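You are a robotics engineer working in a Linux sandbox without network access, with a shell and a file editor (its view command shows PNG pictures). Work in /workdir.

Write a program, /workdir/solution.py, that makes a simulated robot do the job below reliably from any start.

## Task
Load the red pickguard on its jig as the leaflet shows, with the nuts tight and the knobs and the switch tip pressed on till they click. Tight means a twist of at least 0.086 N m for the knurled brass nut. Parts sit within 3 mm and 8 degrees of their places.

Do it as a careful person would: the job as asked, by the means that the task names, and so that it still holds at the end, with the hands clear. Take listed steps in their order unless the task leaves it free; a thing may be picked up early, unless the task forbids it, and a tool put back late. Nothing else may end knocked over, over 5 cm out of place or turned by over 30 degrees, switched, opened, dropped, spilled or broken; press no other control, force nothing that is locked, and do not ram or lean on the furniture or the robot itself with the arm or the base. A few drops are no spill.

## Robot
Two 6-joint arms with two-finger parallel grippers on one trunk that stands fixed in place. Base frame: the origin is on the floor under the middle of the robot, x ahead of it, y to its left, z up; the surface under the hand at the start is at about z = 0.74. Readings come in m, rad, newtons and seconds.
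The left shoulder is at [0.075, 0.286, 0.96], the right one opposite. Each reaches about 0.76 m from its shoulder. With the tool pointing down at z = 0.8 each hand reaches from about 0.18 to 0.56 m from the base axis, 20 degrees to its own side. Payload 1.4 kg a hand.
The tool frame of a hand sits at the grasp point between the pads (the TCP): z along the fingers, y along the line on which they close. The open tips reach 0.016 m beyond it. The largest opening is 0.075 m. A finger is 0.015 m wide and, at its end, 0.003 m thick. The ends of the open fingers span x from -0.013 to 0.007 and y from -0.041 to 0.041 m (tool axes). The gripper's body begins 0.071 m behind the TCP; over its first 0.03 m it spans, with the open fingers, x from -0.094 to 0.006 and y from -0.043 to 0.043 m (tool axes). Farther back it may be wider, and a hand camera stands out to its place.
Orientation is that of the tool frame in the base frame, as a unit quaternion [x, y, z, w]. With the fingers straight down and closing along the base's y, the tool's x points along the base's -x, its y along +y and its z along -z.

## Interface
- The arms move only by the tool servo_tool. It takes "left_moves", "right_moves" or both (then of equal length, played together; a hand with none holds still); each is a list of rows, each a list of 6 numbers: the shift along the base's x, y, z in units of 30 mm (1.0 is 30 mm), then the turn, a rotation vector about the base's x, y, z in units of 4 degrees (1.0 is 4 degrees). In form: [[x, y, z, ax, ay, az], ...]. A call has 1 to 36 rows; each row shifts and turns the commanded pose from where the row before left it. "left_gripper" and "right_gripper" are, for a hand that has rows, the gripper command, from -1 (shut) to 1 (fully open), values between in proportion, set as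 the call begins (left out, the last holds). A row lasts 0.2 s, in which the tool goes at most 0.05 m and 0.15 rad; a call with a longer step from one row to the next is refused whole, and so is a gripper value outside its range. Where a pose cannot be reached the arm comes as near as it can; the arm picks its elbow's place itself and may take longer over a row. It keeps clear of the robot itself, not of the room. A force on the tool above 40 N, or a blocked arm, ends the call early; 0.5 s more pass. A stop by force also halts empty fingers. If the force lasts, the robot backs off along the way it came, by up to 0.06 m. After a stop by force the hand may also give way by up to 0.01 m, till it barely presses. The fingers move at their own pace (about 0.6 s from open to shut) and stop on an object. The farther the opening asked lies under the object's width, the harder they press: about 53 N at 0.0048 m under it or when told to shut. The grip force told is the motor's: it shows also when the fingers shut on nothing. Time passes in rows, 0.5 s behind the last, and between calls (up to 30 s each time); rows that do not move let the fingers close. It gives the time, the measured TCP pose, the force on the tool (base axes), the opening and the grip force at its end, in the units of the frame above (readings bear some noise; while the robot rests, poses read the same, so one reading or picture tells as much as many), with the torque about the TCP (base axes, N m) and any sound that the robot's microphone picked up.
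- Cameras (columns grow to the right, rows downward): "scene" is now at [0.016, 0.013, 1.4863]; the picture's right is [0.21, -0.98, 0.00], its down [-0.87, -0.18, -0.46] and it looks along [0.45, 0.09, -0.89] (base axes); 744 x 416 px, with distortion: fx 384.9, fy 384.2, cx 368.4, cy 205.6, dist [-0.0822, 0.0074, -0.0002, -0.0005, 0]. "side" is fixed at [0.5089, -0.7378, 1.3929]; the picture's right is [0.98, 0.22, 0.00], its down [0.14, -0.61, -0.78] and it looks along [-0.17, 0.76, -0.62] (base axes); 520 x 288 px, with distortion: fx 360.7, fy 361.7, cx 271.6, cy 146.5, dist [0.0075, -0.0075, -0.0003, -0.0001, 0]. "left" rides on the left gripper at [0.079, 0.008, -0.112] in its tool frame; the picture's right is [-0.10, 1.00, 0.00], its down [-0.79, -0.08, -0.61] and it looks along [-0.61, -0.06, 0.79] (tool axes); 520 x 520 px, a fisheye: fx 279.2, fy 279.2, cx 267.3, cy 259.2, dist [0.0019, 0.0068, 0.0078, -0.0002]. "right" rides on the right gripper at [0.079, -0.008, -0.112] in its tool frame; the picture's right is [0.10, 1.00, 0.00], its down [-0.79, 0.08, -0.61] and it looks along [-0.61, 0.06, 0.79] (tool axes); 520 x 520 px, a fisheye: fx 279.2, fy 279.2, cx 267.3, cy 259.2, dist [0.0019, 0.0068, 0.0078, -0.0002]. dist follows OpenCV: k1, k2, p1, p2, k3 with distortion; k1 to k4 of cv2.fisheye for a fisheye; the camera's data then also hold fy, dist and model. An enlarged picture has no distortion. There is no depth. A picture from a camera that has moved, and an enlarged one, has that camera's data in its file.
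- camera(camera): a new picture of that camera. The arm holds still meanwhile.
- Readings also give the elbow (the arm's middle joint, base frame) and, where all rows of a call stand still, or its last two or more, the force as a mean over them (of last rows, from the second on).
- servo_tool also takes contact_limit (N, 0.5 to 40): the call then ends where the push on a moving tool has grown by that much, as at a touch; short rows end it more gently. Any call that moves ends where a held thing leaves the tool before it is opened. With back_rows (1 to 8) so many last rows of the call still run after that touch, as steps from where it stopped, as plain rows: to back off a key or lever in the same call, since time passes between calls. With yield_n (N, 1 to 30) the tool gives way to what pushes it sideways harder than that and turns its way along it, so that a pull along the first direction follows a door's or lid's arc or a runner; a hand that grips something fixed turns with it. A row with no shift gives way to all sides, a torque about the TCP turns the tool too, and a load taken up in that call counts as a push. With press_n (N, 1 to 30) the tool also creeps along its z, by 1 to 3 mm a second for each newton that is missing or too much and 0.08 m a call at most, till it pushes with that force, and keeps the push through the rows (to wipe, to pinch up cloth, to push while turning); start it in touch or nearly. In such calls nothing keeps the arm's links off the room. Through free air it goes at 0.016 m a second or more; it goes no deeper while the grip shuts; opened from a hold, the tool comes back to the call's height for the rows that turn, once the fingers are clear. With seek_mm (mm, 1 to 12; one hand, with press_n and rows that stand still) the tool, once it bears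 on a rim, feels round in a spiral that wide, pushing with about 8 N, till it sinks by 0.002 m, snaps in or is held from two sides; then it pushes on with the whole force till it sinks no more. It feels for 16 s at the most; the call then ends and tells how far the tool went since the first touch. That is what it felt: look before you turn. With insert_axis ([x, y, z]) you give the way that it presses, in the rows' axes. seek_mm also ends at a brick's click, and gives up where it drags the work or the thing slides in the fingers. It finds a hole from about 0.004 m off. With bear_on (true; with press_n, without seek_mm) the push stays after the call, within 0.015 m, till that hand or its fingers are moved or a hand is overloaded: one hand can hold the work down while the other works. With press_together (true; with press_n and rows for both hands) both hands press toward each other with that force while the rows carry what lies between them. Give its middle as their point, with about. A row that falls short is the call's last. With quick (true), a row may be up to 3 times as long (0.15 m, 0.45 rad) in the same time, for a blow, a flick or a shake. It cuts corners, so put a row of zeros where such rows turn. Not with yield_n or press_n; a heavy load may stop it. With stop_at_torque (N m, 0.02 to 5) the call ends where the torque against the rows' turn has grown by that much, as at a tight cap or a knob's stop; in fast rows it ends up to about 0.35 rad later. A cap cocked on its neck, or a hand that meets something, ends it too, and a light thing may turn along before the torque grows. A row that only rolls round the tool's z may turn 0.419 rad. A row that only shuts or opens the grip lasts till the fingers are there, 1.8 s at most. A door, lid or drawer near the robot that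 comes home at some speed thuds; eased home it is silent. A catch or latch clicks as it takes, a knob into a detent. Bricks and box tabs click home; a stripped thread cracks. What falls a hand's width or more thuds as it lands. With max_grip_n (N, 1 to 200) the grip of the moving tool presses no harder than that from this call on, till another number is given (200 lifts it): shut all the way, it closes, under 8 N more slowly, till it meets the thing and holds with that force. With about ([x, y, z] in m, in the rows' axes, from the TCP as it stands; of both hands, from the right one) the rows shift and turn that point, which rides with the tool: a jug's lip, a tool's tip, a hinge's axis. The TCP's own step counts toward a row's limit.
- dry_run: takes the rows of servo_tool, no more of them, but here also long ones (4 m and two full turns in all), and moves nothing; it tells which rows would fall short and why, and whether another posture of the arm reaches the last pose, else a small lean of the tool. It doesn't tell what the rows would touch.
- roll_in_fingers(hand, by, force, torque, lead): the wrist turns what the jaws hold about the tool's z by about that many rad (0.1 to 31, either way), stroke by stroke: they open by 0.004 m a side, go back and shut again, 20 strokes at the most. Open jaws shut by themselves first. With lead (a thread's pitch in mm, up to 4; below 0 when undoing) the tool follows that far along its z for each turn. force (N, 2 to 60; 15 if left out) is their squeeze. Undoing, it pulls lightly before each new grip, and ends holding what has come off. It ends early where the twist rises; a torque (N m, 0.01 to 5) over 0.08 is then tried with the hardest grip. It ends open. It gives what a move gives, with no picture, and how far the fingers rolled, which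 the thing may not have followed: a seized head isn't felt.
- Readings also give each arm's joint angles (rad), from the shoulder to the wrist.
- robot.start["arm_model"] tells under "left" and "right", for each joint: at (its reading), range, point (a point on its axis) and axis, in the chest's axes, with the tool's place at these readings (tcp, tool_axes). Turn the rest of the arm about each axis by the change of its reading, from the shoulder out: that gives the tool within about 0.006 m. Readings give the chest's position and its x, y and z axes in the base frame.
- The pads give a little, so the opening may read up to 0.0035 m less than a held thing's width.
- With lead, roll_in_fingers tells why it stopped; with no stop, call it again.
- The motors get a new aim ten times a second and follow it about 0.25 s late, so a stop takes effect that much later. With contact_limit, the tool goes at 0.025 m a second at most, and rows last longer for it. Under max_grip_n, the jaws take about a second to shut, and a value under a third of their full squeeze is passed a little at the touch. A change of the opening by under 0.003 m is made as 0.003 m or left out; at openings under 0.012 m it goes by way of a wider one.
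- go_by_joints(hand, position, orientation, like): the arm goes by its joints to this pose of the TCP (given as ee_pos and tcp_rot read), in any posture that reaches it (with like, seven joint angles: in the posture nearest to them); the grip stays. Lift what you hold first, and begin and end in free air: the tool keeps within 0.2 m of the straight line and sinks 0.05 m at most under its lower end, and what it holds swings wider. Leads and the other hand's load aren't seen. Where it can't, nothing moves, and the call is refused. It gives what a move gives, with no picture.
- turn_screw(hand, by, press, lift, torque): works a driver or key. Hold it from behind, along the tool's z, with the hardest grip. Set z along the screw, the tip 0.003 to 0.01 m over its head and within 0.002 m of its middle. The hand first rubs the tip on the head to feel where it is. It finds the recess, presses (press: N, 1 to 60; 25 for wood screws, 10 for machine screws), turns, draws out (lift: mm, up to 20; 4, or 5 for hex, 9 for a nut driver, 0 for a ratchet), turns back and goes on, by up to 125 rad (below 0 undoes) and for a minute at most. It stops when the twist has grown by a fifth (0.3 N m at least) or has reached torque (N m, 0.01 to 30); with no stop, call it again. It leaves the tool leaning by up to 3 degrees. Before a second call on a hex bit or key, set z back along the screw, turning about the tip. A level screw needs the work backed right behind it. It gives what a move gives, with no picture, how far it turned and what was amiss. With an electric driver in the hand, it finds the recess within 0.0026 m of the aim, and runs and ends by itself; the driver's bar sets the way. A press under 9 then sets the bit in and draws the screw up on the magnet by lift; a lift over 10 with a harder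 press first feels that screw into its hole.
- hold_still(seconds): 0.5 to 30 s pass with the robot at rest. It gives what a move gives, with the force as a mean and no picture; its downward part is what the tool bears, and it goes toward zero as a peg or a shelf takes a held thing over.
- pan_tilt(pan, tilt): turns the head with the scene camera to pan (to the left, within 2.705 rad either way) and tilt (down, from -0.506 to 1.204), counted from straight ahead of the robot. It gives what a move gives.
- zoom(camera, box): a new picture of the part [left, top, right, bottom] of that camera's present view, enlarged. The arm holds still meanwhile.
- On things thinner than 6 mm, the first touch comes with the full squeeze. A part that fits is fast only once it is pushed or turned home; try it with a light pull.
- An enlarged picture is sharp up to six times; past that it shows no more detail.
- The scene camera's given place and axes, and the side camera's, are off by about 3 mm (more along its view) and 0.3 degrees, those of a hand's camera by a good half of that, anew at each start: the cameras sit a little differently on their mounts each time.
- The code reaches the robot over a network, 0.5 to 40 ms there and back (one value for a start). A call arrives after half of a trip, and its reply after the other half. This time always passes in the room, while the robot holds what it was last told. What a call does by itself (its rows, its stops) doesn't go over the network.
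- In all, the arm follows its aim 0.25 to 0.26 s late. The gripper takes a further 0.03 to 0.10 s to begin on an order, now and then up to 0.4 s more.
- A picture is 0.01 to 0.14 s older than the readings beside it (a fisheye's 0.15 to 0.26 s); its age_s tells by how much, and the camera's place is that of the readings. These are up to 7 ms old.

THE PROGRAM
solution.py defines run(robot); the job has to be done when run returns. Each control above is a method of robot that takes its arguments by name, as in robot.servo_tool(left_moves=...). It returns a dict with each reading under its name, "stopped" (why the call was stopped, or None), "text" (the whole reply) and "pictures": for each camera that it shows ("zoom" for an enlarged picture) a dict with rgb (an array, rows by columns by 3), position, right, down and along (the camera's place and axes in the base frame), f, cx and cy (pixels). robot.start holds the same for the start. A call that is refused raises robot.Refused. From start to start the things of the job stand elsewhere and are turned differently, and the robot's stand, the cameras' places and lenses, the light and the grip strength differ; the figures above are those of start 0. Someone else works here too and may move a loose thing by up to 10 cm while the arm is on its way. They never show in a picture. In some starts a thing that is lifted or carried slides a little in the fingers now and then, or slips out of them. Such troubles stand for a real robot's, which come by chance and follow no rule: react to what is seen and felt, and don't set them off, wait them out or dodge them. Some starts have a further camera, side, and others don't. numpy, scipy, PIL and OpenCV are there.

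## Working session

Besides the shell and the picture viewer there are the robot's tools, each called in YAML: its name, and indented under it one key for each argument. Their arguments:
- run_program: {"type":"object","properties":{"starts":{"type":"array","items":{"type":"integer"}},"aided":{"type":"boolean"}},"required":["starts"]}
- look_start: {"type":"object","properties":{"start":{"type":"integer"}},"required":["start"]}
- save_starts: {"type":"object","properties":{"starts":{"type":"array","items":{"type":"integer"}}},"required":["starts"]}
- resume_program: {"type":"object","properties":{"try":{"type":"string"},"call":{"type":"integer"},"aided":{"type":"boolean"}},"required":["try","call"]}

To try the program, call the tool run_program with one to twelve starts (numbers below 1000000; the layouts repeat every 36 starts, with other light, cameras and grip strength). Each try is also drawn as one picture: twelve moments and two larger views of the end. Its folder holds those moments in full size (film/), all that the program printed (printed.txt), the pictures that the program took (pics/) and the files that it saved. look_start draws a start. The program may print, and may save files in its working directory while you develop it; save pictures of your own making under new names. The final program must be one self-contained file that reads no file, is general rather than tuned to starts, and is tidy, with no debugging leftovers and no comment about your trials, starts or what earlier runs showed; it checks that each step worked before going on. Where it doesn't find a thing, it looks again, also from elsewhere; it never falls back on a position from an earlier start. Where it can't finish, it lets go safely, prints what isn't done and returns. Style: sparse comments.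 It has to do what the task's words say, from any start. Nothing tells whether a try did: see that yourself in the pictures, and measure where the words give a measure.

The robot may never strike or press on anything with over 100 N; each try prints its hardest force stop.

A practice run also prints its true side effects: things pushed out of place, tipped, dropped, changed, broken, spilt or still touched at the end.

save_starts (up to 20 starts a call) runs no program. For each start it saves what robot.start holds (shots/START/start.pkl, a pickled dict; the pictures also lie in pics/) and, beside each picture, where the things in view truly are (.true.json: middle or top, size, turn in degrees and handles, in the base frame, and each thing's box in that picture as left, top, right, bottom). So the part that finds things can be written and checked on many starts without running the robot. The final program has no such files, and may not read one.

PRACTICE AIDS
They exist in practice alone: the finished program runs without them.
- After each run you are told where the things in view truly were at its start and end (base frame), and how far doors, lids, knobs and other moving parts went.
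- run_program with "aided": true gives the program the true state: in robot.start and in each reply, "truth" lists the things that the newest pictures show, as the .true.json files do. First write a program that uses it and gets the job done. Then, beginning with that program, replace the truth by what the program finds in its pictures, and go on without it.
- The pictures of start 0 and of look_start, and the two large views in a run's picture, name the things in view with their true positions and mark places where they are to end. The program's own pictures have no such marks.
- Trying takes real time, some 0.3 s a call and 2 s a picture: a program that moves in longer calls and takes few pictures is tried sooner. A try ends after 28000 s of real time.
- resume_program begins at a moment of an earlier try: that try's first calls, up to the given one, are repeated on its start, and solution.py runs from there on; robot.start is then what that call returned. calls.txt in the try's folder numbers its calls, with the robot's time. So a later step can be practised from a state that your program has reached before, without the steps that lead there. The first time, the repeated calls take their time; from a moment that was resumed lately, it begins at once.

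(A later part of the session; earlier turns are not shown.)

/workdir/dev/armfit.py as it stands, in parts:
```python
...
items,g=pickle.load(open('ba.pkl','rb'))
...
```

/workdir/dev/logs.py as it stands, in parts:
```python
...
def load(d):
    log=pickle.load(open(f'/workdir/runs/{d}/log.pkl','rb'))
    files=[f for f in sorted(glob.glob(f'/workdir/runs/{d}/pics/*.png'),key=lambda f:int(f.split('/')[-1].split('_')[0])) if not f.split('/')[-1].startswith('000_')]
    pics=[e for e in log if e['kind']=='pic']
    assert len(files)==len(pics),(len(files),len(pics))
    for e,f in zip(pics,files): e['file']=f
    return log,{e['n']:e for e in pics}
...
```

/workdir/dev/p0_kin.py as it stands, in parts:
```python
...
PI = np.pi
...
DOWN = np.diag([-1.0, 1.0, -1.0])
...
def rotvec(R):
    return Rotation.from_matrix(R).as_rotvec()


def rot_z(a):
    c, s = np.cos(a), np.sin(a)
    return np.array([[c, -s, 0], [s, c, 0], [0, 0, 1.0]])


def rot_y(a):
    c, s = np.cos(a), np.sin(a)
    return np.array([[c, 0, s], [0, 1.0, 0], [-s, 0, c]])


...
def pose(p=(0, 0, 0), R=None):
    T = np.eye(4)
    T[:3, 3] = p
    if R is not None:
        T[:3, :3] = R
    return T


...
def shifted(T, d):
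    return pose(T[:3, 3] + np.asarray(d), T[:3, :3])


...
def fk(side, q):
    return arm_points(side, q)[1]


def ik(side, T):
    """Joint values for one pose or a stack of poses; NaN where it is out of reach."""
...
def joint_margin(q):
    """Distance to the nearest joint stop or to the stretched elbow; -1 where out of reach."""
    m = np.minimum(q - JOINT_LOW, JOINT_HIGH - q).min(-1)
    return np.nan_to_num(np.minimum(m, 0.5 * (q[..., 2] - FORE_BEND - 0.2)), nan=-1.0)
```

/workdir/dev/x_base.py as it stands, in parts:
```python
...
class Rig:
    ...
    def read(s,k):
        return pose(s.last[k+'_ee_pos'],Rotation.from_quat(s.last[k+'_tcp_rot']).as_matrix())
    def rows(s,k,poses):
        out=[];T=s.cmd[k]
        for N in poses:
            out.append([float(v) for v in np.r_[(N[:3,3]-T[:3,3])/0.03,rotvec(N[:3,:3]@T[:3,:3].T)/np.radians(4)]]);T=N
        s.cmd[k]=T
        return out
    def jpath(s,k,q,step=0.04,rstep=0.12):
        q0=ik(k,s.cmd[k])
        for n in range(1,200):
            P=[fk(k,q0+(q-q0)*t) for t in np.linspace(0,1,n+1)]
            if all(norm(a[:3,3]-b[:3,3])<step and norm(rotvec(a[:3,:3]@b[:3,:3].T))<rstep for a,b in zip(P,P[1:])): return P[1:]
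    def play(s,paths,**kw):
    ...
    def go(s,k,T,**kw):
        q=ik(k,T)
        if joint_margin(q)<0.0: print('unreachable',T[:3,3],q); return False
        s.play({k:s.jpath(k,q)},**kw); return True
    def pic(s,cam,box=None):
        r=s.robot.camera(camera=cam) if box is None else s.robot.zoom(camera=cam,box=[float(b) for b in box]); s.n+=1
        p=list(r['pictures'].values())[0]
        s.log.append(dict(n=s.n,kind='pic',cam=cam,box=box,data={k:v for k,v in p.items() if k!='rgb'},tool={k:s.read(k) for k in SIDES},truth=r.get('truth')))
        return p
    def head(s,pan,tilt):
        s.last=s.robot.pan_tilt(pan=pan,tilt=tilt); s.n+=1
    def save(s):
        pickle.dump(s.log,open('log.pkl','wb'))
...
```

View /workdir/pics/a.png

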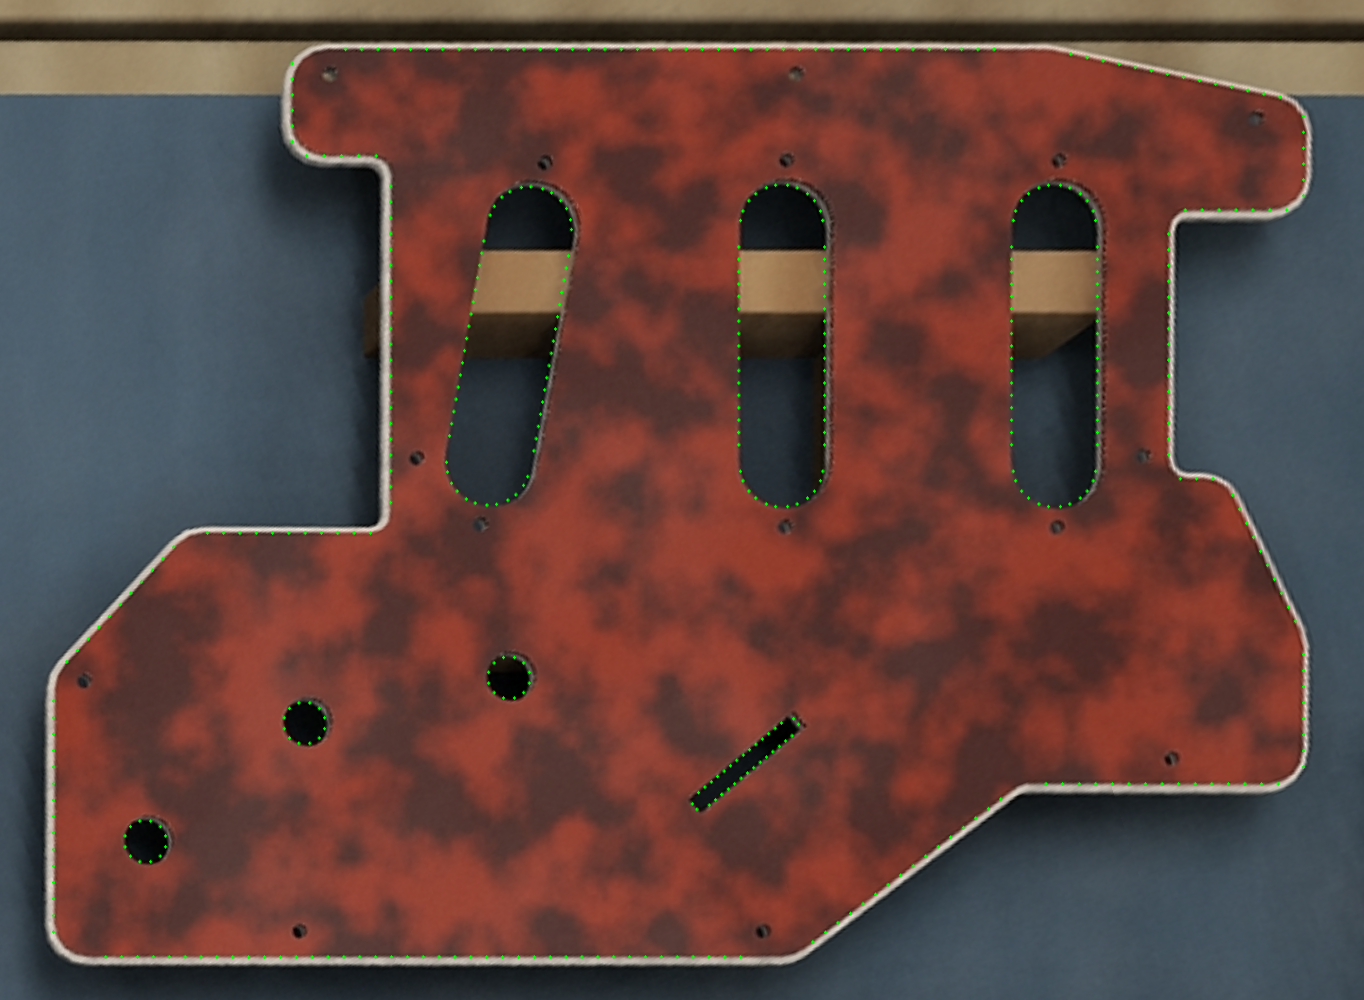

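```bash
cd /workdir/dev; cat > t3.py <<'E'
from logs import *
np.set_printoptions(precision=1,suppress=True,linewidth=200)
log,P=load('009_start15')
M=[e for e in log if 'dq' in e]
q0=ik('left',M[0]['cmd']['left'])
def q_of(r):
    j=np.array(r['left_joint angles'])[[0,1,3,4,5,6]] if len(r['left_joint angles'])==7 else np.array(r['left_joint angles'])
    return np.array([-j[0],j[1],j[2],j[3],j[4]-PI/2,j[5]])
print(M[0]['r']['text'][:900]); print([k for k in M[0]['r']])
for e in M[:66]:
    r=e['r']; q=q_of(r); print(e['dq'],((q-q0)*1000).round(0).astype(int),(np.array(r['left_ee_pos'])-fk('left',q0)[:3,3])*1000,(np.array(r['left_ee_pos'])-fk('left',q)[:3,3])*1000 if e is M[0] else '')
E
python t3.py
```

```text
time: 53.2
left_ee_pos: [0.4281, 0.0998, 0.832]
left_tcp_rot: [0.219, 0.971, -0.012, 0.094]
left_ft_force: [0.2, 0.0, 1.0]
left_mean force: [-0.08, 0.05, 0.09]
left_moment: [-0.02, 0.01, 0.03]
left_width: 0.019
left_grip_force: 0.1
left_joint angles: [0.504, 0.663, 0.0, 1.522, 0.77, 1.599, 0.058]
left_elbow: [0.2201, 0.2119, 1.1682]
right_ee_pos: [-0.0306, -0.5655, 0.9936]
right_tcp_rot: [0.812, 0.584, -0.002, 0.0]
right_ft_force: [0.6, 0.2, 0.2]
right_mean force: [0.03, 0.19, -0.03]
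right_moment: [0.01, -0.05, 0.0]
right_width: 0.075
right_grip_force: 0.2
right_joint angles: [-1.899, 0.197, 0.0, 1.553, 1.388, 1.573, -0.003]
right_elbow: [0.037, -0.3681, 1.219]
left joints allow a turn about the tool's z of: [2.094, -2.094]
chest position: [-0.0, 0.0001, 0.9601]
chest axes: [[1.0, 0.0, 0.0], [0.0, 1.0, 0.0], [0.0, 0.0, 1.0]]
head pan, tilt: [-0.073, 1.038]
['stopped', 'text', 'time', 'left_ee_pos', 'left_tcp_rot', 'left_ft_force', 'left_mean force', 'left_moment', 'left_width', 'left_grip_force', 'left_joint angles', 'left_elbow', 'right_ee_pos', 'right_tcp_rot', 'right_ft_force', 'right_mean force', 'right_moment', 'right_width', 'right_grip_force', 'right_joint angles', 'right_elbow', "left joints allow a turn about the tool's z of", 'chest position', 'chest axes', 'head pan, tilt', 'truth']
[0] [   5  116 -205  201   -4  -46] [ 8.1 -0.2  2. ] [0.4 0.1 0.4]
[1] [   6  116 -205  201   -4  -46] [ 8.2 -0.   2. ] 
[2] [   8  116 -202  201   -4  -45] [7.3 1.1 0.8] 
[3] [   5  114 -202  201   -1  -46] [6.9 0.8 0.9] 
[4] [   5  114 -198  201   -1  -46] [6.  1.3 0.4] 
[5] [   8  120 -203  215   -1  -41] [ 4.5  3.2 -0.5] 
[6] [   6  120 -202  213   -1  -41] [ 4.6  2.7 -0.4] 
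[7] [   6  120 -202  211   -1  -41] [ 4.5  2.7 -0.4] 
[8] [   8  120 -193  206   -1  -41] [ 3.3  4.2 -2.6] 
[9] [   8  120 -193  209    1  -38] [ 3.   4.7 -2.7] 
[10] [  10  120 -193  208    1  -38] [ 3.3  4.9 -3. ] 
[11] [  10  123 -193  215    1  -36] [ 1.4  5.9 -4.3] 
[12] [  12  123 -193  215    1  -36] [ 1.7  6.6 -4.4] 
[13] [  12  125 -193  215    1  -34] [ 1.7  6.9 -4.8] 
[14] [  12  125 -189  213    3  -34] [ 0.8  7.6 -5.5] 
[15] [  13  125 -188  213    3  -34] [ 0.7  7.5 -5.4] 
[16] [  17  128 -186  218    1  -34] [-0.8  9.7 -7.1] 
[17] [  17  128 -186  218    3  -34] [-0.8 10.1 -7.6] 
[18] [  17  128 -186  218    3  -34] [-1.  10.3 -7.7] 
[19] [  19  128 -184  218    3  -29] [-0.5 11.1 -8. ] 
[20] [  19  128 -182  216   11  -27] [-0.5 12.3 -8.8] 
[21] [  20  134 -182  222   10  -27] [ -1.9  13.3 -10.1] 
[22] [  20  134 -182  222   10  -27] [ -1.8  13.7 -10.1] 
[23] [  20  137 -181  227   11  -27] [ -3.7  14.7 -11.9] 
[24] [  22  137 -181  229   11  -27] [ -3.7  16.  -12. ] 
[22] [  22  137 -181  229   10  -27] [ -4.1  15.9 -12. ] 
[20] [  20  137 -182  223   11  -27] [ -2.9  14.9 -12.1] 
[18] [  20  137 -184  225   11  -27] [ -2.4  13.8 -11.5] 
[16] [  19  137 -188  222   11  -27] [ -1.7  12.5 -10.9] 
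[14] [  19  137 -188  216    6  -32] [ -0.7  12.  -11. ] 
[12] [  17  139 -198  223    8  -31] [ 1.4 10.3 -8.6] 
[10] [  17  137 -196  216    6  -34] [ 2.3  9.4 -8.5] 
[8] [  15  137 -196  216    6  -34] [ 2.   8.4 -8.5] 
[6] [  12  137 -198  211    6  -34] [ 2.6  6.9 -8.7] 
[4] [   8  137 -198  211    6  -36] [ 2.9  5.9 -8.2] 
[2] [   8  137 -198  209    1  -43] [ 2.5  4.3 -7.8] 
[0] [   5  137 -207  211    1  -43] [ 4.   2.5 -6. ] 
[-2] [   5  135 -210  211   -4  -43] [ 4.7  0.7 -5. ] 
[-4] [   3  128 -207  197   -4  -50] [ 6.8 -1.1 -3.3] 
[-6] [  -1  130 -209  201   -4  -50] [ 6.6 -2.  -2.6] 
[-8] [  -1  128 -210  201   -8  -50] [ 6.5 -2.7 -2.1] 
[-10] [  -2  123 -209  195   -8  -55] [ 7.4 -4.2 -0.1] 
[-12] [  -4  123 -217  199  -11  -57] [ 8.7 -6.3  1.4] 
[-14] [  -8  123 -221  199  -15  -62] [ 8.6 -8.4  2.3] 
[-16] [  -9  118 -221  192  -15  -60] [ 10.1 -10.1   4.2] 
[-18] [ -11  118 -224  194  -18  -62] [ 10.8 -11.5   5.7] 
[-20] [ -16  113 -226  188  -18  -67] [ 11.7 -14.5   8.3] 
[-22] [ -18  111 -228  190  -18  -67] [ 11.3 -15.6   9. ] 
[-24] [ -20  111 -230  190  -23  -67] [ 11.4 -16.9   9.9] 
[-21] [ -18  109 -228  185  -23  -67] [ 12.2 -16.8   9.7] 
[-18] [ -16  111 -228  192  -23  -69] [ 11.2 -15.1   9.4] 
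[-15] [ -15  109 -226  192  -22  -66] [ 11.3 -14.6   9.3] 
[-12] [ -13  109 -221  192  -18  -64] [ 10.  -12.3   8. ] 
[-9] [ -11  111 -221  199  -16  -62] [  9.5 -10.5   7.8] 
[-6] [  -8  109 -216  199  -15  -57] [ 8.4 -8.3  6.5] 
[-3] [  -4  111 -209  199  -13  -55] [ 7.1 -5.9  4.6] 
[0] [  -1  109 -207  201  -13  -52] [ 7.3 -4.1  4.7] 
[16, -14, 12, -10, 8, -6, 4, 0] [   5  118 -198  202   -4  -48] [ 5.1  0.6 -0.6] 
[18, -12, 14, -8, 10, -4, 6, 2] [   6  123 -205  213   -1  -46] [ 5.   2.4 -0.8] 
[20, -10, 16, -6, 12, -2, 8, 4] [   6  125 -202  208    1  -41] [ 4.5  2.8 -3.3] 
[17, -13, 13, -9, 9, -5, 5, 1] [  -1  120 -198  208   -1  -43] [ 2.8  0.7 -1.6] 
[16, -14, 12, -10, 8, -6, 4, 0] [   3  120 -207  211   -1  -48] [5.4 0.5 0.4] 
[16, -14, 12, -10, 8, -6, 4, 0] [   1  120 -205  206   -3  -43] [ 5.1 -0.6  0.2] 
[18, -12, 14, -8, 10, -4, 6, 2] [   1  121 -202  208    1  -45] [ 4.1  0.9 -0.9] 
[20, -10, 16, -6, 12, -2, 8, 4] [   6  127 -203  216    1  -41] [ 3.3  3.3 -2.7] 
[17, -13, 13, -9, 9, -5, 5, 1] [   3  123 -203  209    1  -43] [ 4.1  1.1 -1.9] 
```

```bash
cd /workdir/dev; cat > x6.py <<'E'
def run(robot):
    g=Rig(robot); k='left'
    g.play({'right':g.jpath('right',np.array([-1.9,0.2,1.55,1.39,0,0]))})
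    T=pose((0.47,0.16,0.80),rot_z(-0.2)@rot_y(-0.3)@DOWN)
    g.go(k,shifted(T,[0,0,0.04]),left_gripper=-1); g.go(k,T)
    def show(tag): 
        r=g.last; P=g.read(k); g.log[-1]['tag']=tag; print(tag,'t',r['time'],((P[:3,3]-T[:3,3])*1000).round(1),(rotvec(P[:3,:3]@T[:3,:3].T)*1000).round(0),r['left_ft_force'])
    show('arrive')
    for i in range(3): g.play({k:[T]}); show('zero')
    for i in range(3): g.last=robot.hold_still(seconds=3); show('hold')
    for i in range(8): g.play({k:[shifted(T,[0,0.00002*(i%2*2-1),0])]}); show('tiny')
    for ax in range(3):
        for d in list(np.arange(1,13)*0.5)+list(6-np.arange(1,13)*0.5):
            g.play({k:[shifted(T,np.eye(3)[ax]*d*0.001)]}); show(f'ax{ax} {d}')
    g.save()
E
cat p0_kin.py p1_cam.py x_base.py x6.py > ../solution.py
```

```text
(no output)
```

run_program:
  starts: [6]

```text
start 6: the program ran to its end; ended at 76 s after 89 calls; force stops 0; side effects: none; picture: runs/010_start6/film.png
truly, at the start (base frame, m): red pickguard middle [0.422, 0.332, 0.763], turned -90.0 degrees; bare single coil middle [0.538, -0.105, 0.749], turned -90.0 degrees; cream coil cover middle [0.623, -0.239, 0.749], turned -86.0 degrees; new potentiometer middle [0.353, -0.122, 0.758], turned 93.0 degrees; bare single coil middle [0.571, -0.225, 0.749], turned -115.0 degrees; cream coil cover middle [0.487, -0.245, 0.749], turned -109.0 degrees; new potentiometer middle [0.384, -0.293, 0.758], turned 117.0 degrees; bare single coil middle [0.46, -0.121, 0.749], turned 29.0 degrees; cream coil cover middle [0.314, -0.289, 0.749], turned 105.0 degrees; new potentiometer middle [0.281, -0.044, 0.758], turned 49.0 degrees; green blade switch middle [0.216, 0.121, 0.763], turned -69.0 degrees; knurled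 brass nut middle [0.384, -0.215, 0.742], turned -79.0 degrees; chrome dome knob middle [0.418, -0.232, 0.749], turned -14.0 degrees; knurled brass nut middle [0.214, -0.066, 0.742], turned 53.0 degrees; chrome dome knob middle [0.315, -0.181, 0.749], turned -102.0 degrees; knurled brass nut middle [0.433, -0.188, 0.742], turned 137.0 degrees
truly, at the end (base frame, m): red pickguard middle [0.422, 0.332, 0.763], turned -90.0 degrees; bare single coil middle [0.538, -0.105, 0.749], turned -90.0 degrees; cream coil cover middle [0.623, -0.239, 0.749], turned -86.0 degrees; new potentiometer middle [0.353, -0.122, 0.758], turned 93.0 degrees; bare single coil middle [0.571, -0.225, 0.749], turned -115.0 degrees; cream coil cover middle [0.487, -0.245, 0.749], turned -109.0 degrees; new potentiometer middle [0.384, -0.293, 0.758], turned 117.0 degrees; bare single coil middle [0.46, -0.121, 0.749], turned 29.0 degrees; cream coil cover middle [0.314, -0.289, 0.749], turned 105.0 degrees; new potentiometer middle [0.281, -0.044, 0.758], turned 49.0 degrees; green blade switch middle [0.216, 0.121, 0.763], turned -69.0 degrees; knurled brass nut middle [0.384, -0.215, 0.742], turned -79.0 degrees; chrome dome knob middle [0.418, -0.232, 0.749], turned -14.0 degrees; knurled brass nut middle [0.214, -0.066, 0.742], turned 53.0 degrees; chrome dome knob middle [0.315, -0.181, 0.749], turned -102.0 degrees; knurled brass nut middle [0.433, -0.188, 0.742], turned 137.0 degrees
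[ 7. 11.  2.] [1.2, -1.2, -0.5]
ax1 5.0 t 49.2 [-0.9  4.9 -4.4] [ 7. 11.  2.] [1.7, -0.8, 0.3]
ax1 5.5 t 49.9 [-0.9  4.9 -4.4] [ 7. 11.  2.] [1.4, -0.6, 0.4]
ax1 6.0 t 50.6 [-0.7  6.3 -4.4] [ 7. 11.  2.] [1.0, -0.5, -0.9]
ax1 5.5 t 51.4 [-0.7  6.2 -4.3] [ 7. 11.  2.] [0.9, -0.1, -0.1]
ax1 5.0 t 52.1 [-0.7  5.9 -4.2] [ 7. 11.  2.] [1.2, -0.7, 1.0]
ax1 4.5 t 52.8 [-1.   5.4 -4.3] [ 7. 11.  0.] [0.7, -0.4, 0.0]
ax1 4.0 t 53.5 [-0.6  5.5 -4.2] [7. 9. 0.] [1.7, 0.3, 0.0]
ax1 3.5 t 54.2 [-0.8  4.9 -4.3] [7. 9. 0.] [-0.1, 0.1, 0.7]
ax1 3.0 t 54.9 [-0.8  4.9 -4.3] [7. 9. 0.] [-0.7, -1.2, 0.5]
ax1 2.5 t 55.7 [-0.8  4.8 -4.2] [ 7.  9. -2.] [0.0, -0.4, 0.6]
ax1 2.0 t 56.4 [-1.   3.9 -4.2] [ 7.  9. -2.] [-0.3, 0.3, -1.3]
ax1 1.5 t 57.1 [-0.9  4.1 -4. ] [ 7.  9. -2.] [0.0, 0.5, -0.4]
ax1 1.0 t 57.8 [-1.   3.9 -4.1] [ 7.  9. -2.] [-0.8, -0.1, -1.2]
ax1 0.5 t 58.5 [-0.9  3.8 -4. ] [ 7.  9. -2.] [0.2, -0.3, 0.3]
ax1 0.0 t 59.2 [-1.1  3.4 -4. ] [ 7.  9. -4.] [-1.0, -0.1, 0.0]
ax2 0.5 t 60.0 [-1.7  2.2 -3.7] [ 6. 11. -4.] [-1.3, 0.5, -0.6]
ax2 1.0 t 60.7 [-1.7  2.1 -3.5] [ 6. 11. -4.] [-0.2, 0.3, 0.4]
ax2 1.5 t 61.4 [-2.   2.2 -3.4] [ 7. 13. -2.] [0.0, 0.9, -0.8]
ax2 2.0 t 62.1 [-2.1  2.2 -2.8] [ 8. 15. -2.] [-0.4, 0.6, 0.0]
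ax2 2.5 t 62.8 [-2.   2.1 -2.6] [ 7. 13. -2.] [0.6, -0.3, -0.4]
ax2 3.0 t 63.5 [-1.9  2.2 -2.6] [ 7. 13. -2.] [0.2, 1.0, -1.1]
ax2 3.5 t 64.3 [-2.4  2.4 -2.5] [ 8. 17. -2.] [0.3, -0.1, -0.2]
ax2 4.0 t 65.0 [-2.4  2.4 -2.4] [ 8. 17. -2.] [0.6, 0.6, -0.2]
ax2 4.5 t 65.7 [-2.5  1.9 -2.3] [ 8. 15. -2.] [-0.6, 0.1, -1.2]
ax2 5.0 t 66.4 [-2.5  1.8 -2.3] [ 8. 15. -2.] [0.0, 0.4, 0.9]
ax2 5.5 t 67.1 [-3.1  1.9 -1.9] [ 8. 17. -4.] [0.0, -0.3, -0.2]
ax2 6.0 t 67.8 [-3.   1.9 -1.9] [ 8. 17. -4.] [0.3, 0.3, -1.0]
ax2 5.5 t 68.6 [-3.   1.8 -1.8] [ 8. 17. -4.] [-0.2, -0.8, -0.8]
ax2 5.0 t 69.3 [-2.9  1.8 -1.8] [ 8. 17. -4.] [0.8, -1.1, -0.2]
ax2 4.5 t 70.0 [-2.9  2.  -1.8] [ 8. 17. -4.] [0.3, -0.2, -0.8]
ax2 4.0 t 70.7 [-2.8  1.9 -1.7] [ 8. 17. -4.] [-0.3, 0.2, -1.2]
ax2 3.5 t 71.4 [-2.8  1.8 -1.7] [ 8. 17. -4.] [0.2, -0.6, -0.9]
ax2 3.0 t 72.2 [-2.8  1.7 -1.6] [ 8. 17. -4.] [0.3, -0.4, -0.6]
ax2 2.5 t 72.9 [-2.8  1.7 -1.7] [ 8. 17. -4.] [0.0, 0.7, -0.1]
ax2 2.0 t 73.6 [-2.6  2.2 -1.8] [ 6. 17. -4.] [0.1, -0.7, -1.0]
ax2 1.5 t 74.3 [-2.1  2.2 -1.7] [ 6. 15. -4.] [0.1, 0.2, -0.7]
ax2 1.0 t 75.0 [-1.8  1.7 -1.6] [ 6. 13. -4.] [0.8, 0.1, -0.1]
ax2 0.5 t 75.7 [-1.4  1.3 -1.8] [ 6. 11. -4.] [0.4, -0.6, -0.3]
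ax2 0.0 t 76.4 [-1.4  1.4 -1.7] [ 6. 11. -4.] [0.5, -0.2, -0.2]
```

```bash
cd /workdir; head -44 runs/010_start6/printed.txt | cut -c1-80
```

```text
arrive t 6.4 [ 1.3 -4.9  4.1] [-5. -6.  3.] [-0.6, 0.8, -0.1]
zero t 7.1 [ 1.2 -4.9  4.2] [-5. -6.  1.] [0.2, -0.8, 0.6]
zero t 7.8 [ 1.2 -4.9  4.1] [-5. -6.  1.] [-0.7, -0.5, 1.3]
zero t 8.6 [ 1.2 -4.8  4.1] [-5. -6.  1.] [-0.8, -0.6, 0.2]
hold t 12.1 [ 1.1 -4.7  3.9] [-5. -6.  1.] [0.0, 0.3, 0.0]
hold t 15.6 [ 1.  -4.6  3.8] [-5. -6.  1.] [-0.7, 0.3, 0.9]
hold t 19.1 [ 0.9 -4.5  3.6] [-5. -6.  1.] [-0.5, 0.5, 0.3]
tiny t 19.8 [ 0.9 -4.5  3.6] [-5. -6.  1.] [-0.5, 0.0, 0.0]
tiny t 20.5 [ 1.1 -4.6  3.7] [-5. -4.  1.] [0.5, 0.3, 1.1]
tiny t 21.3 [ 1.1 -4.6  3.7] [-5. -4.  1.] [-0.1, 1.2, 0.3]
tiny t 22.0 [ 1.1 -4.5  3.7] [-5. -4.  1.] [-0.6, -0.6, -0.2]
tiny t 22.7 [ 1.1 -4.5  3.7] [-5. -4.  1.] [0.0, 0.0, 0.3]
tiny t 23.4 [ 1.1 -4.5  3.6] [-5. -4.  1.] [-1.8, 0.5, 0.8]
tiny t 24.1 [ 1.  -4.5  3.6] [-5. -4.  1.] [0.1, 0.0, -0.5]
tiny t 24.9 [ 1.  -4.5  3.6] [-3. -4.  3.] [-0.1, 1.2, -0.6]
ax0 0.5 t 25.6 [ 1.1 -4.2  3.5] [-3. -5.  1.] [-1.1, 0.7, 0.7]
ax0 1.0 t 26.3 [ 1.1 -4.2  3.5] [-3. -5.  1.] [0.1, 0.3, 0.7]
ax0 1.5 t 27.0 [ 1.1 -3.3  3.3] [-3. -5.  1.] [-1.0, -0.1, 0.5]
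ax0 2.0 t 27.7 [ 1.2 -3.   3.3] [-3. -5.  1.] [-1.0, 0.6, 0.6]
ax0 2.5 t 28.4 [ 2.7 -2.4  2.9] [-3. -5.  1.] [-0.2, 0.2, -0.2]
ax0 3.0 t 29.1 [ 2.9 -1.6  2.9] [-1. -5.  1.] [-1.3, 0.2, 1.1]
ax0 3.5 t 29.9 [ 3.  -1.5  2.9] [-1. -5.  1.] [-1.8, -0.7, 0.5]
ax0 4.0 t 30.6 [ 4.1 -1.8  2.8] [-1. -5.  1.] [-2.9, 0.4, 0.4]
ax0 4.5 t 31.3 [ 5.3 -0.4  2.8] [-1. -7.  1.] [-1.1, 0.2, 0.7]
ax0 5.0 t 32.0 [ 5.3 -0.4  2.8] [-1. -7.  1.] [-2.0, 0.4, 0.0]
ax0 5.5 t 32.7 [ 5.4 -0.4  2.9] [-1. -7.  1.] [-1.9, 0.4, -0.7]
ax0 6.0 t 33.4 [ 6.  -1.1  2.7] [-1. -7.  1.] [-1.1, 0.8, 0.7]
ax0 5.5 t 34.2 [ 5.7 -0.9  2.9] [-1. -5.  1.] [-0.8, 0.5, 0.7]
ax0 5.0 t 34.9 [ 5.7 -1.1  2.9] [-1. -5.  1.] [-0.1, -0.6, 0.6]
ax0 4.5 t 35.6 [ 5.6 -1.1  2.9] [-1. -5.  1.] [-0.2, -0.2, 0.4]
ax0 4.0 t 36.3 [ 5.3 -0.8  2.6] [-1. -2.  1.] [1.1, 0.4, -0.2]
ax0 3.5 t 37.0 [ 5.1 -1.1  2.6] [-0. -3. -1.] [0.1, 0.9, -0.5]
ax0 3.0 t 37.8 [ 5.1 -1.1  2.5] [-0. -3. -1.] [-0.5, -0.1, 0.3]
ax0 2.5 t 38.5 [ 2.3 -0.1  0.3] [ 2.  3. -0.] [0.4, 0.4, 0.6]
ax0 2.0 t 39.2 [ 1.4  0.2 -0.3] [ 3.  7. -0.] [0.7, -0.6, -0.8]
ax0 1.5 t 39.9 [ 1.3  0.1 -0.4] [ 3.  7. -0.] [1.0, 0.3, -0.9]
ax0 1.0 t 40.6 [ 1.3  0.  -0.5] [ 3.  7. -0.] [0.6, 0.6, -0.1]
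ax0 0.5 t 41.3 [ 0.2  0.2 -1.4] [ 3.  7. -0.] [0.7, -0.5, 0.9]
ax0 0.0 t 42.0 [-0.9  1.2 -2.8] [ 3. 11. -0.] [0.5, -1.5, 0.3]
ax1 0.5 t 42.8 [-1.2  0.5 -2.5] [ 5. 11.  0.] [1.4, -1.1, -1.0]
ax1 1.0 t 43.5 [-1.1  0.9 -2.5] [ 5. 11.  0.] [1.2, -1.1, 0.9]
ax1 1.5 t 44.2 [-1.1  1.  -2.5] [ 5. 11.  0.] [0.8, -0.6, 0.1]
ax1 2.0 t 44.9 [-0.8  1.5 -2.6] [ 3.  9. -0.] [1.7, -0.2, -0.3]
ax1 2.5 t 45.6 [-0.5  2.3 -2.6] [5. 9. 0.] [0.0, -0.6, 0.4]
```

```bash
cd /workdir/dev; cat > x7.py <<'E'
def run(robot):
    g=Rig(robot); k='left'
    g.play({'right':g.jpath('right',np.array([-1.9,0.2,1.55,1.39,0,0]))})
    T=pose((0.47,0.075,0.81),rot_z(-0.4)@rot_y(-0.1)@DOWN)
    g.go(k,shifted(T,[0,0,0.04]),left_gripper=-1); g.go(k,T)
    def show(tag,txt=False): 
        r=g.last; P=g.read(k); g.log[-1]['tag']=tag
        print(tag,'t',r['time'],'cmdz %.1f'%((g.cmd[k][2,3]-T[2,3])*1000),((P[:3,3]-T[:3,3])*1000).round(1),((ik(k,g.cmd[k])-ik(k,P))*1000).round(0),r.get('left_mean force',r['left_ft_force']),r['stopped'] or '',[x for x in r['text'].split('\n') if not x.startswith(('left_','right_','time','chest','head','left joints'))])
    def dither():
        q=ik(k,g.cmd[k]); g.play({k:[fk(k,q+a*0.001*np.array([0.5,1,0.8,1,1,0.6])) for a in (24,-20,16,-13,10,-7,4,0,0)]}); show('dither')
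    def resync():
        g.last=robot.go_by_joints(hand=k,position=[float(x) for x in T[:3,3]],orientation=[float(x) for x in Rotation.from_matrix(T[:3,:3]).as_quat()]); g.cmd[k]=T; show('gbj'); dither()
    dither(); resync()
    for d in (20,25,30,35,40,45,50,60,70,60,50,40,30,0):
        g.play({k:[shifted(T,[0,0,-d*0.001])]*3}); show('plain')
    dither(); resync()
    g.play({k:[shifted(T,[0,0,-d*0.001]) for d in range(4,60,4)]},contact_limit=4); show('contact')
    g.cmd[k]=g.read(k); g.play({k:[g.cmd[k]]*3}); show('zero'); g.play({k:[T]*2}); show('up'); dither(); resync()
    g.play({k:[shifted(T,[0,0,-0.022])]*2}); show('near')
    g.play({k:[g.cmd[k]]*15},press_n=15,insert_axis=[0,0,-1]); show('press')
    g.cmd[k]=g.read(k); g.play({k:[g.cmd[k]]*3}); show('zero'); g.play({k:[T]*2}); show('up'); dither(); resync()
    g.play({k:[shifted(T,[0,0,-0.022])]*2}); show('near')
    g.play({k:[g.cmd[k]]*3},press_n=10,insert_axis=[0,0,-1],seek_mm=3); show('seek')
    g.cmd[k]=g.read(k); g.play({k:[g.cmd[k]]*3}); show('zero'); g.play({k:[T]*2}); show('up'); dither(); resync()
    g.save()
E
cat p0_kin.py p1_cam.py x_base.py x7.py > ../solution.py
```

```text
(no output)
```

run_program:
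  starts: [6]

```text
start 6: the program ran to its end; ended at 80 s after 43 calls; force stops 0; side effects: none; picture: runs/011_start6/film.png
truly, at the start (base frame, m): red pickguard middle [0.422, 0.332, 0.763], turned -90.0 degrees; bare single coil middle [0.538, -0.105, 0.749], turned -90.0 degrees; cream coil cover middle [0.623, -0.239, 0.749], turned -86.0 degrees; new potentiometer middle [0.353, -0.122, 0.758], turned 93.0 degrees; bare single coil middle [0.571, -0.225, 0.749], turned -115.0 degrees; cream coil cover middle [0.487, -0.245, 0.749], turned -109.0 degrees; new potentiometer middle [0.384, -0.293, 0.758], turned 117.0 degrees; bare single coil middle [0.46, -0.121, 0.749], turned 29.0 degrees; cream coil cover middle [0.314, -0.289, 0.749], turned 105.0 degrees; new potentiometer middle [0.281, -0.044, 0.758], turned 49.0 degrees; green blade switch middle [0.216, 0.121, 0.763], turned -69.0 degrees; knurled brass nut middle [0.384, -0.215, 0.742], turned -79.0 degrees; chrome dome knob middle [0.418, -0.232, 0.749], turned -14.0 degrees; knurled brass nut middle [0.214, -0.066, 0.742], turned 53.0 degrees; chrome dome knob middle [0.315, -0.181, 0.749], turned -102.0 degrees; knurled brass nut middle [0.433, -0.188, 0.742], turned 137.0 degrees
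truly, at the end (base frame, m): red pickguard middle [0.422, 0.332, 0.763], turned -90.0 degrees; bare single coil middle [0.538, -0.105, 0.749], turned -90.0 degrees; cream coil cover middle [0.623, -0.239, 0.749], turned -86.0 degrees; new potentiometer middle [0.353, -0.122, 0.758], turned 93.0 degrees; bare single coil middle [0.571, -0.225, 0.749], turned -115.0 degrees; cream coil cover middle [0.487, -0.245, 0.749], turned -109.0 degrees; new potentiometer middle [0.384, -0.293, 0.758], turned 117.0 degrees; bare single coil middle [0.46, -0.121, 0.749], turned 29.0 degrees; cream coil cover middle [0.314, -0.289, 0.749], turned 105.0 degrees; new potentiometer middle [0.281, -0.044, 0.758], turned 49.0 degrees; green blade switch middle [0.216, 0.121, 0.763], turned -69.0 degrees; knurled brass nut middle [0.384, -0.215, 0.742], turned -79.0 degrees; chrome dome knob middle [0.418, -0.232, 0.749], turned -14.0 degrees; knurled brass nut middle [0.214, -0.066, 0.742], turned 53.0 degrees; chrome dome knob middle [0.315, -0.181, 0.749], turned -102.0 degrees; knurled brass nut middle [0.433, -0.188, 0.742], turned 137.0 degrees
 t 32.6 cmdz 0.0 [-1.1  1.8 -1.1] [-2. -1. -4. -2. -2.  1.] [-1.6, 0.1, 0.5]  []
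22 stopped stopped in row 10 (left hand): the force on the tool changed by as much as was asked; the commanded pose now lies on the row's line, as far along as the tool got
contact t 35.0 cmdz -56.0 [  2.9   0.1 -21. ] [ -2.  60.  30. -76.  -2.  -0.] [-0.2, 0.4, 0.8] stopped in row 10 (left hand): the force on the tool changed by as much as was asked; the commanded pose now lies on the row's line, as far along as the tool got ["stopped in row 10 (left hand): the force on the tool changed by as much as was asked; the commanded pose now lies on the row's line, as far along as the tool got"]
zero t 36.1 cmdz -21.0 [  2.9   0.1 -21. ] [0. 0. 0. 0. 0. 0.] [-0.17, 0.29, -0.08]  []
up t 37.0 cmdz 0.0 [-2.2  2.1 -8.9] [ -1. -17.  -6.   5.  -1.   0.] [0.1, -1.1, 0.2]  []
dither t 39.4 cmdz 0.0 [-1.4  0.5 -3. ] [ -0.  -1. -11.   8.   1.  -1.] [0.4, -1.3, -0.9]  []
gbj t 40.1 cmdz 0.0 [-1.7  1.2 -3.3] [ -1.  -0. -13.   8.   2.  -2.] [-1.4, 1.2, -0.6]  []
dither t 42.4 cmdz 0.0 [-1.4  1.3 -0.7] [ -1.   4. -11.   3.   1.   2.] [0.3, -0.4, 0.0]  []
near t 43.3 cmdz -22.0 [  2.2  -1.3 -12.2] [ 0. 24. -4. -1.  1.  1.] [0.5, 0.8, 0.3]  []
press t 46.8 cmdz -22.0 [  1.3  -1.1 -23.9] [  1.   4. -15.  23.  -2.   0.] [0.36, 0.11, 10.03]  []
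zero t 47.9 cmdz -23.9 [  1.3  -1.1 -23.9] [0. 0. 0. 0. 0. 0.] [0.39, 0.02, 13.41]  []
up t 48.9 cmdz 0.0 [  0.9  -0.4 -22.2] [  0. -18. -56.  86.  -1.   1.] [-1.4, -0.1, 4.9]  []
dither t 51.2 cmdz 0.0 [  1.3  -1.5 -22. ] [  2. -29. -33.  68.  -2.  -4.] [1.6, -1.1, 7.1]  []
gbj t 51.9 cmdz 0.0 [-3.3  1.5 -9.2] [  1. -20.  -1.  -1.  -4.  -5.] [3.3, -1.0, 0.2]  []
dither t 54.2 cmdz 0.0 [ 1.1 -0.1  1.5] [-1.  8. -8.  9.  2.  5.] [2.4, -1.6, 0.6]  []
near t 55.2 cmdz -22.0 [  1.   -1.  -15.4] [  0.  21. -12.   6.   2.   3.] [-0.8, 0.3, 0.2]  []
seek t 72.7 cmdz -22.0 [  2.7   0.1 -22.8] [ -2.  12. -26.  34.  -2.   0.] [-0.45, 0.33, 7.98]  ['the left tool went since the first touch: [0.0, -0.0001, 0.0]']
zero t 73.8 cmdz -22.8 [  2.7   0.  -22.8] [-1. -1.  2. -2.  5.  1.] [-1.4, 0.2, 7.86]  []
up t 74.7 cmdz 0.0 [ -0.2   1.7 -14.8] [ -3. -10. -42.  54.   2.   2.] [-1.7, -0.1, -0.8]  []
dither t 77.0 cmdz 0.0 [ -0.1   2.6 -21.8] [ -6. -37. -19.  43.   5.   5.] [-1.2, 1.0, 0.0]  []
gbj t 77.8 cmdz 0.0 [ -4.6   3.5 -12.3] [ -3. -26.  -3.  -3.   4.   6.] [-1.4, 0.7, -0.3]  []
dither t 80.1 cmdz 0.0 [ 1.8 -0.9  4.9] [  0.   2.  16. -13.  -2.   1.] [-0.8, 0.4, 0.9]  []
```

```bash
cd /workdir; cut -c1-420 runs/011_start6/printed.txt | head -24
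```

```text
dither t 8.5 cmdz 0.0 [-0.9 -0.4 -0.6] [  2.   5. -12.   9.  -1.  -1.] [0.6, -0.3, -0.7]  []
gbj t 9.2 cmdz 0.0 [-1.5  0.3 -0.2] [  1.   5. -10.   4.   1.   0.] [-0.5, 0.4, -0.1]  []
dither t 11.6 cmdz 0.0 [-1.1  0.1  0. ] [ 2. -1.  2. -6. -3.  1.] [-0.6, -0.5, 0.9]  []
plain t 12.7 cmdz -20.0 [  1.9  -1.6 -12.7] [ 2. 12.  8. -8. -3.  1.] [0.0, -0.41, 0.59]  []
plain t 13.8 cmdz -25.0 [  1.6  -2.1 -16.9] [  4.  13.   9. -10.  -4.   0.] [-0.08, 0.42, 0.54]  []
plain t 14.9 cmdz -30.0 [  1.7  -1.9 -21.9] [  3.  12.  12. -14.  -3.   1.] [-1.6, 0.83, 2.46]  []
plain t 16.0 cmdz -35.0 [  2.1  -1.5 -22.3] [  2.  18.  19. -27.  -3.  -0.] [-0.89, 0.55, 3.32]  []
plain t 17.1 cmdz -40.0 [  2.3  -1.7 -22.5] [  2.  24.  27. -41.  -3.  -0.] [-1.01, 0.47, 5.51]  []
plain t 18.3 cmdz -45.0 [  2.3  -1.7 -22.9] [  2.  32.  31. -53.  -3.  -0.] [-1.2, 0.63, 7.03]  []
plain t 19.4 cmdz -50.0 [  2.2  -1.9 -22.9] [  2.  40.  36. -66.  -3.  -1.] [0.01, 0.17, 9.2]  []
plain t 20.5 cmdz -60.0 [  2.4  -1.9 -23.9] [  3.  60.  35. -81.  -4.  -1.] [1.45, -0.79, 13.79]  []
plain t 21.6 cmdz -70.0 [  1.9  -2.2 -24.6] [   3.   80.   36. -101.   -2.    1.] [-0.23, 0.3, 15.99]  []
plain t 22.7 cmdz -60.0 [  1.6  -2.7 -24. ] [  4.  62.  31. -79.  -2.  -1.] [-0.9, 0.26, 11.93]  []
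plain t 23.9 cmdz -50.0 [  1.8  -2.1 -23.1] [  3.  46.  23. -55.  -2.   1.] [-1.06, 0.69, 8.14]  []
plain t 25.0 cmdz -40.0 [  1.8  -1.9 -22.4] [  3.  31.  14. -31.  -2.   1.] [-0.92, 0.44, 4.71]  []
plain t 26.1 cmdz -30.0 [  1.1  -1.4 -21. ] [  3.  17.   6. -13.  -3.   1.] [-1.84, 1.11, -0.11]  []
plain t 27.2 cmdz 0.0 [ 0.2 -0.4 -2.2] [  2. -14.  17. -11.  -4.   1.] [-1.09, 0.0, -0.2]  []
dither t 29.5 cmdz 0.0 [ 0.6 -0.3 -4.8] [ -0. -19.  17.  -6.   1.  -1.] [1.6, -0.5, -0.9]  []
gbj t 30.2 cmdz 0.0 [-0.5  0.2 -5.3] [ -0. -16.   8.  -2.   1.  -1.] [2.0, -0.6, 0.0]  []
dither t 32.6 cmdz 0.0 [-1.1  1.8 -1.1] [-2. -1. -4. -2. -2.  1.] [-1.6, 0.1, 0.5]  []
22 stopped stopped in row 10 (left hand): the force on the tool changed by as much as was asked; the commanded pose now lies on the row's line, as far along as the tool got
contact t 35.0 cmdz -56.0 [  2.9   0.1 -21. ] [ -2.  60.  30. -76.  -2.  -0.] [-0.2, 0.4, 0.8] stopped in row 10 (left hand): the force on the tool changed by as much as was asked; the commanded pose now lies on the row's line, as far along as the tool got ["stopped in row 10 (left hand): the force on the tool changed by as much as was asked; the commanded pose now lies on the row's line, as far along as the tool got
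zero t 36.1 cmdz -21.0 [  2.9   0.1 -21. ] [0. 0. 0. 0. 0. 0.] [-0.17, 0.29, -0.08]  []
up t 37.0 cmdz 0.0 [-2.2  2.1 -8.9] [ -1. -17.  -6.   5.  -1.   0.] [0.1, -1.1, 0.2]  []
```

```bash
cd /workdir/dev
cat > t4.py <<'E'
from logs import *
np.set_printoptions(precision=1,suppress=True,linewidth=200)
exec(open('armfit.py').read().split('data={}')[0].split("rb'))")[1])
data=pickle.load(open('arm.pkl','rb'))
for j in range(6):
    print('joint',j+1)
    for key,out in data.items():
        o=[x for x in out if abs(x['dist'][j])>0.04]
        s=np.array([x['dir'][j] for x in o]); g=np.array([x['g'][j] for x in o]); lag=np.array([x['qc'][j]-x['q'][j] for x in o])*1000
        A=np.c_[s,s*abs(g),g] if 0<j<5 else np.c_[s,np.ones(len(s))]
        c=np.linalg.lstsq(A,lag,rcond=None)[0]; print('  ',key,len(o),np.round(c,2).tolist(),'res %.1f'%np.std(lag-A@c),'g %.1f..%.1f'%(g.min(),g.max()),'+ %.1f - %.1f'%(lag[s>0].mean(),lag[s<0].mean()))
E
python t4.py
```

```text
joint 1
   (6, 'left') 21 [3.02, 1.27] res 3.6 g 0.0..0.0 + 4.3 - -1.8
   (6, 'right') 17 [3.39, 1.44] res 1.8 g 0.0..0.0 + 4.8 - -1.9
   (13, 'left') 20 [3.23, -1.67] res 2.1 g 0.0..0.0 + 1.6 - -4.9
   (13, 'right') 18 [2.63, 0.07] res 1.8 g 0.0..0.0 + 2.7 - -2.6
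   (1, 'left') 21 [3.45, -0.46] res 2.4 g 0.0..0.0 + 3.0 - -3.9
   (1, 'right') 16 [2.69, 0.08] res 2.2 g 0.0..0.0 + 2.8 - -2.6
joint 2
   (6, 'left') 22 [18.91, -1.17, -0.28] res 4.4 g 4.5..11.8 + 6.7 - -13.1
   (6, 'right') 22 [9.07, 0.3, -0.06] res 4.7 g 6.2..12.6 + 11.7 - -12.4
   (13, 'left') 21 [-4.02, 1.82, 0.16] res 1.3 g 6.1..12.2 + 16.4 - -9.6
   (13, 'right') 20 [1.25, 1.19, -0.36] res 2.2 g 6.3..12.5 + 10.0 - -16.0
   (1, 'left') 20 [-0.52, 1.23, -0.24] res 5.4 g 4.3..11.2 + 8.2 - -7.7
   (1, 'right') 21 [7.65, 0.55, -0.26] res 4.0 g 7.4..13.3 + 10.8 - -16.2
joint 3
   (6, 'left') 22 [-31.12, 7.17, 0.34] res 5.7 g 4.8..5.5 + 7.3 - -4.3
   (6, 'right') 21 [63.17, -10.35, -0.11] res 9.5 g 5.0..6.0 + 6.3 - -6.9
   (13, 'left') 22 [40.75, -5.94, -1.43] res 3.5 g 5.1..5.8 + 1.7 - -16.0
   (13, 'right') 21 [3.87, 0.79, 0.46] res 3.8 g 5.0..6.0 + 10.6 - -5.8
   (1, 'left') 21 [-78.2, 16.73, -0.16] res 5.9 g 4.8..5.3 + 6.0 - -9.3
   (1, 'right') 22 [24.2, -3.12, -0.29] res 6.4 g 5.1..6.0 + 5.5 - -8.0
joint 4
   (6, 'left') 22 [-1.01, 9.21, 2.19] res 4.4 g 0.0..1.0 + 4.1 - -4.8
   (6, 'right') 22 [7.29, -0.93, -1.08] res 4.1 g 0.1..1.0 + 5.8 - -7.9
   (13, 'left') 21 [6.06, 0.18, -0.49] res 4.5 g 0.0..1.1 + 6.1 - -6.4
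   (13, 'right') 22 [-0.51, 9.01, -1.07] res 3.9 g 0.1..1.0 + 3.5 - -7.7
   (1, 'left') 22 [3.17, 4.97, -0.37] res 4.7 g 0.0..1.1 + 5.4 - -7.4
   (1, 'right') 20 [1.57, 7.25, 3.38] res 5.6 g 0.3..1.0 + 7.9 - -4.9
joint 5
   (6, 'left') 20 [4.52, 28.81, -11.64] res 2.6 g -0.1..0.2 + 5.3 - -9.0
   (6, 'right') 19 [3.03, 1.65, -32.59] res 2.3 g -0.1..0.1 + 3.9 - -4.9
   (13, 'left') 19 [6.85, -25.81, 2.87] res 3.2 g -0.1..0.2 + 6.1 - -3.6
   (13, 'right') 17 [5.28, -43.22, -45.47] res 1.8 g -0.1..0.1 + 5.0 - -4.7
   (1, 'left') 20 [4.92, 83.45, 84.55] res 2.9 g -0.1..0.2 + 6.8 - -3.3
   (1, 'right') 18 [3.29, 22.99, 2.4] res 2.0 g -0.1..0.1 + 3.8 - -5.8
joint 6
   (6, 'left') 22 [4.42, -3.91] res 2.4 g -0.0..0.0 + 0.5 - -8.3
   (6, 'right') 21 [5.05, -0.74] res 2.2 g -0.0..0.0 + 4.3 - -5.8
   (13, 'left') 21 [5.95, -1.05] res 2.2 g -0.0..0.0 + 4.9 - -7.0
   (13, 'right') 21 [4.58, 1.01] res 2.1 g -0.0..0.0 + 5.6 - -3.6
   (1, 'left') 22 [5.78, -1.6] res 2.2 g -0.0..0.0 + 4.2 - -7.4
   (1, 'right') 21 [4.88, -0.07] res 3.0 g -0.0..0.0 + 4.8 - -4.9
```

```bash
cd /workdir/dev; cat > x8.py <<'E'
def run(robot):
    g=Rig(robot); k='right'
    g.play({'left':g.jpath('left',np.array([1.9,0.2,1.55,1.39,0,0]))})
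    T0=pose((0.33,-0.25,0.86),DOWN); g.go(k,T0)
    g.pic('right'); g.go(k,pose((0.3,-0.2,0.9),rot_z(1.9)@rot_y(-0.6)@DOWN)); g.pic('right'); g.head(-0.6,1.2); g.pic('scene'); g.pic('side'); g.go(k,T0)
    rng=np.random.default_rng(0); out=[]
    while len(out)<150:
        y=rng.uniform(-0.55,0.12); az=np.arctan2(y+0.3,0.14)
        R=rot_z(az+rng.uniform(-2.2,2.2))@rot_y(-rng.uniform(-0.5,0.7))@DOWN; z=rng.choice([0.757,0.77,0.8,0.84])
        P=[pose((x,y,z),R) for x in 0.31-0.005*np.arange(33)]
        m=joint_margin(ik(k,np.array(P)))
        if m[0]<0.05: continue
        n=int(np.argmax(m<0.02)) if (m<0.02).any() else len(P)
        if n<14: continue
        P=P[:n]; keep=g.cmd[k]; rows=g.rows(k,P); g.cmd[k]=keep
        r=robot.dry_run(right_moves=rows); out.append((P,r['text']))
        if len(out)<5: print(n,repr(r['text'][:500]),[x for x in r if x not in('text',)][:12])
    pickle.dump(out,open('dry.pkl','wb')); g.save()
E
cat p0_kin.py p1_cam.py x_base.py x8.py > ../solution.py
```

```text
(no output)
```

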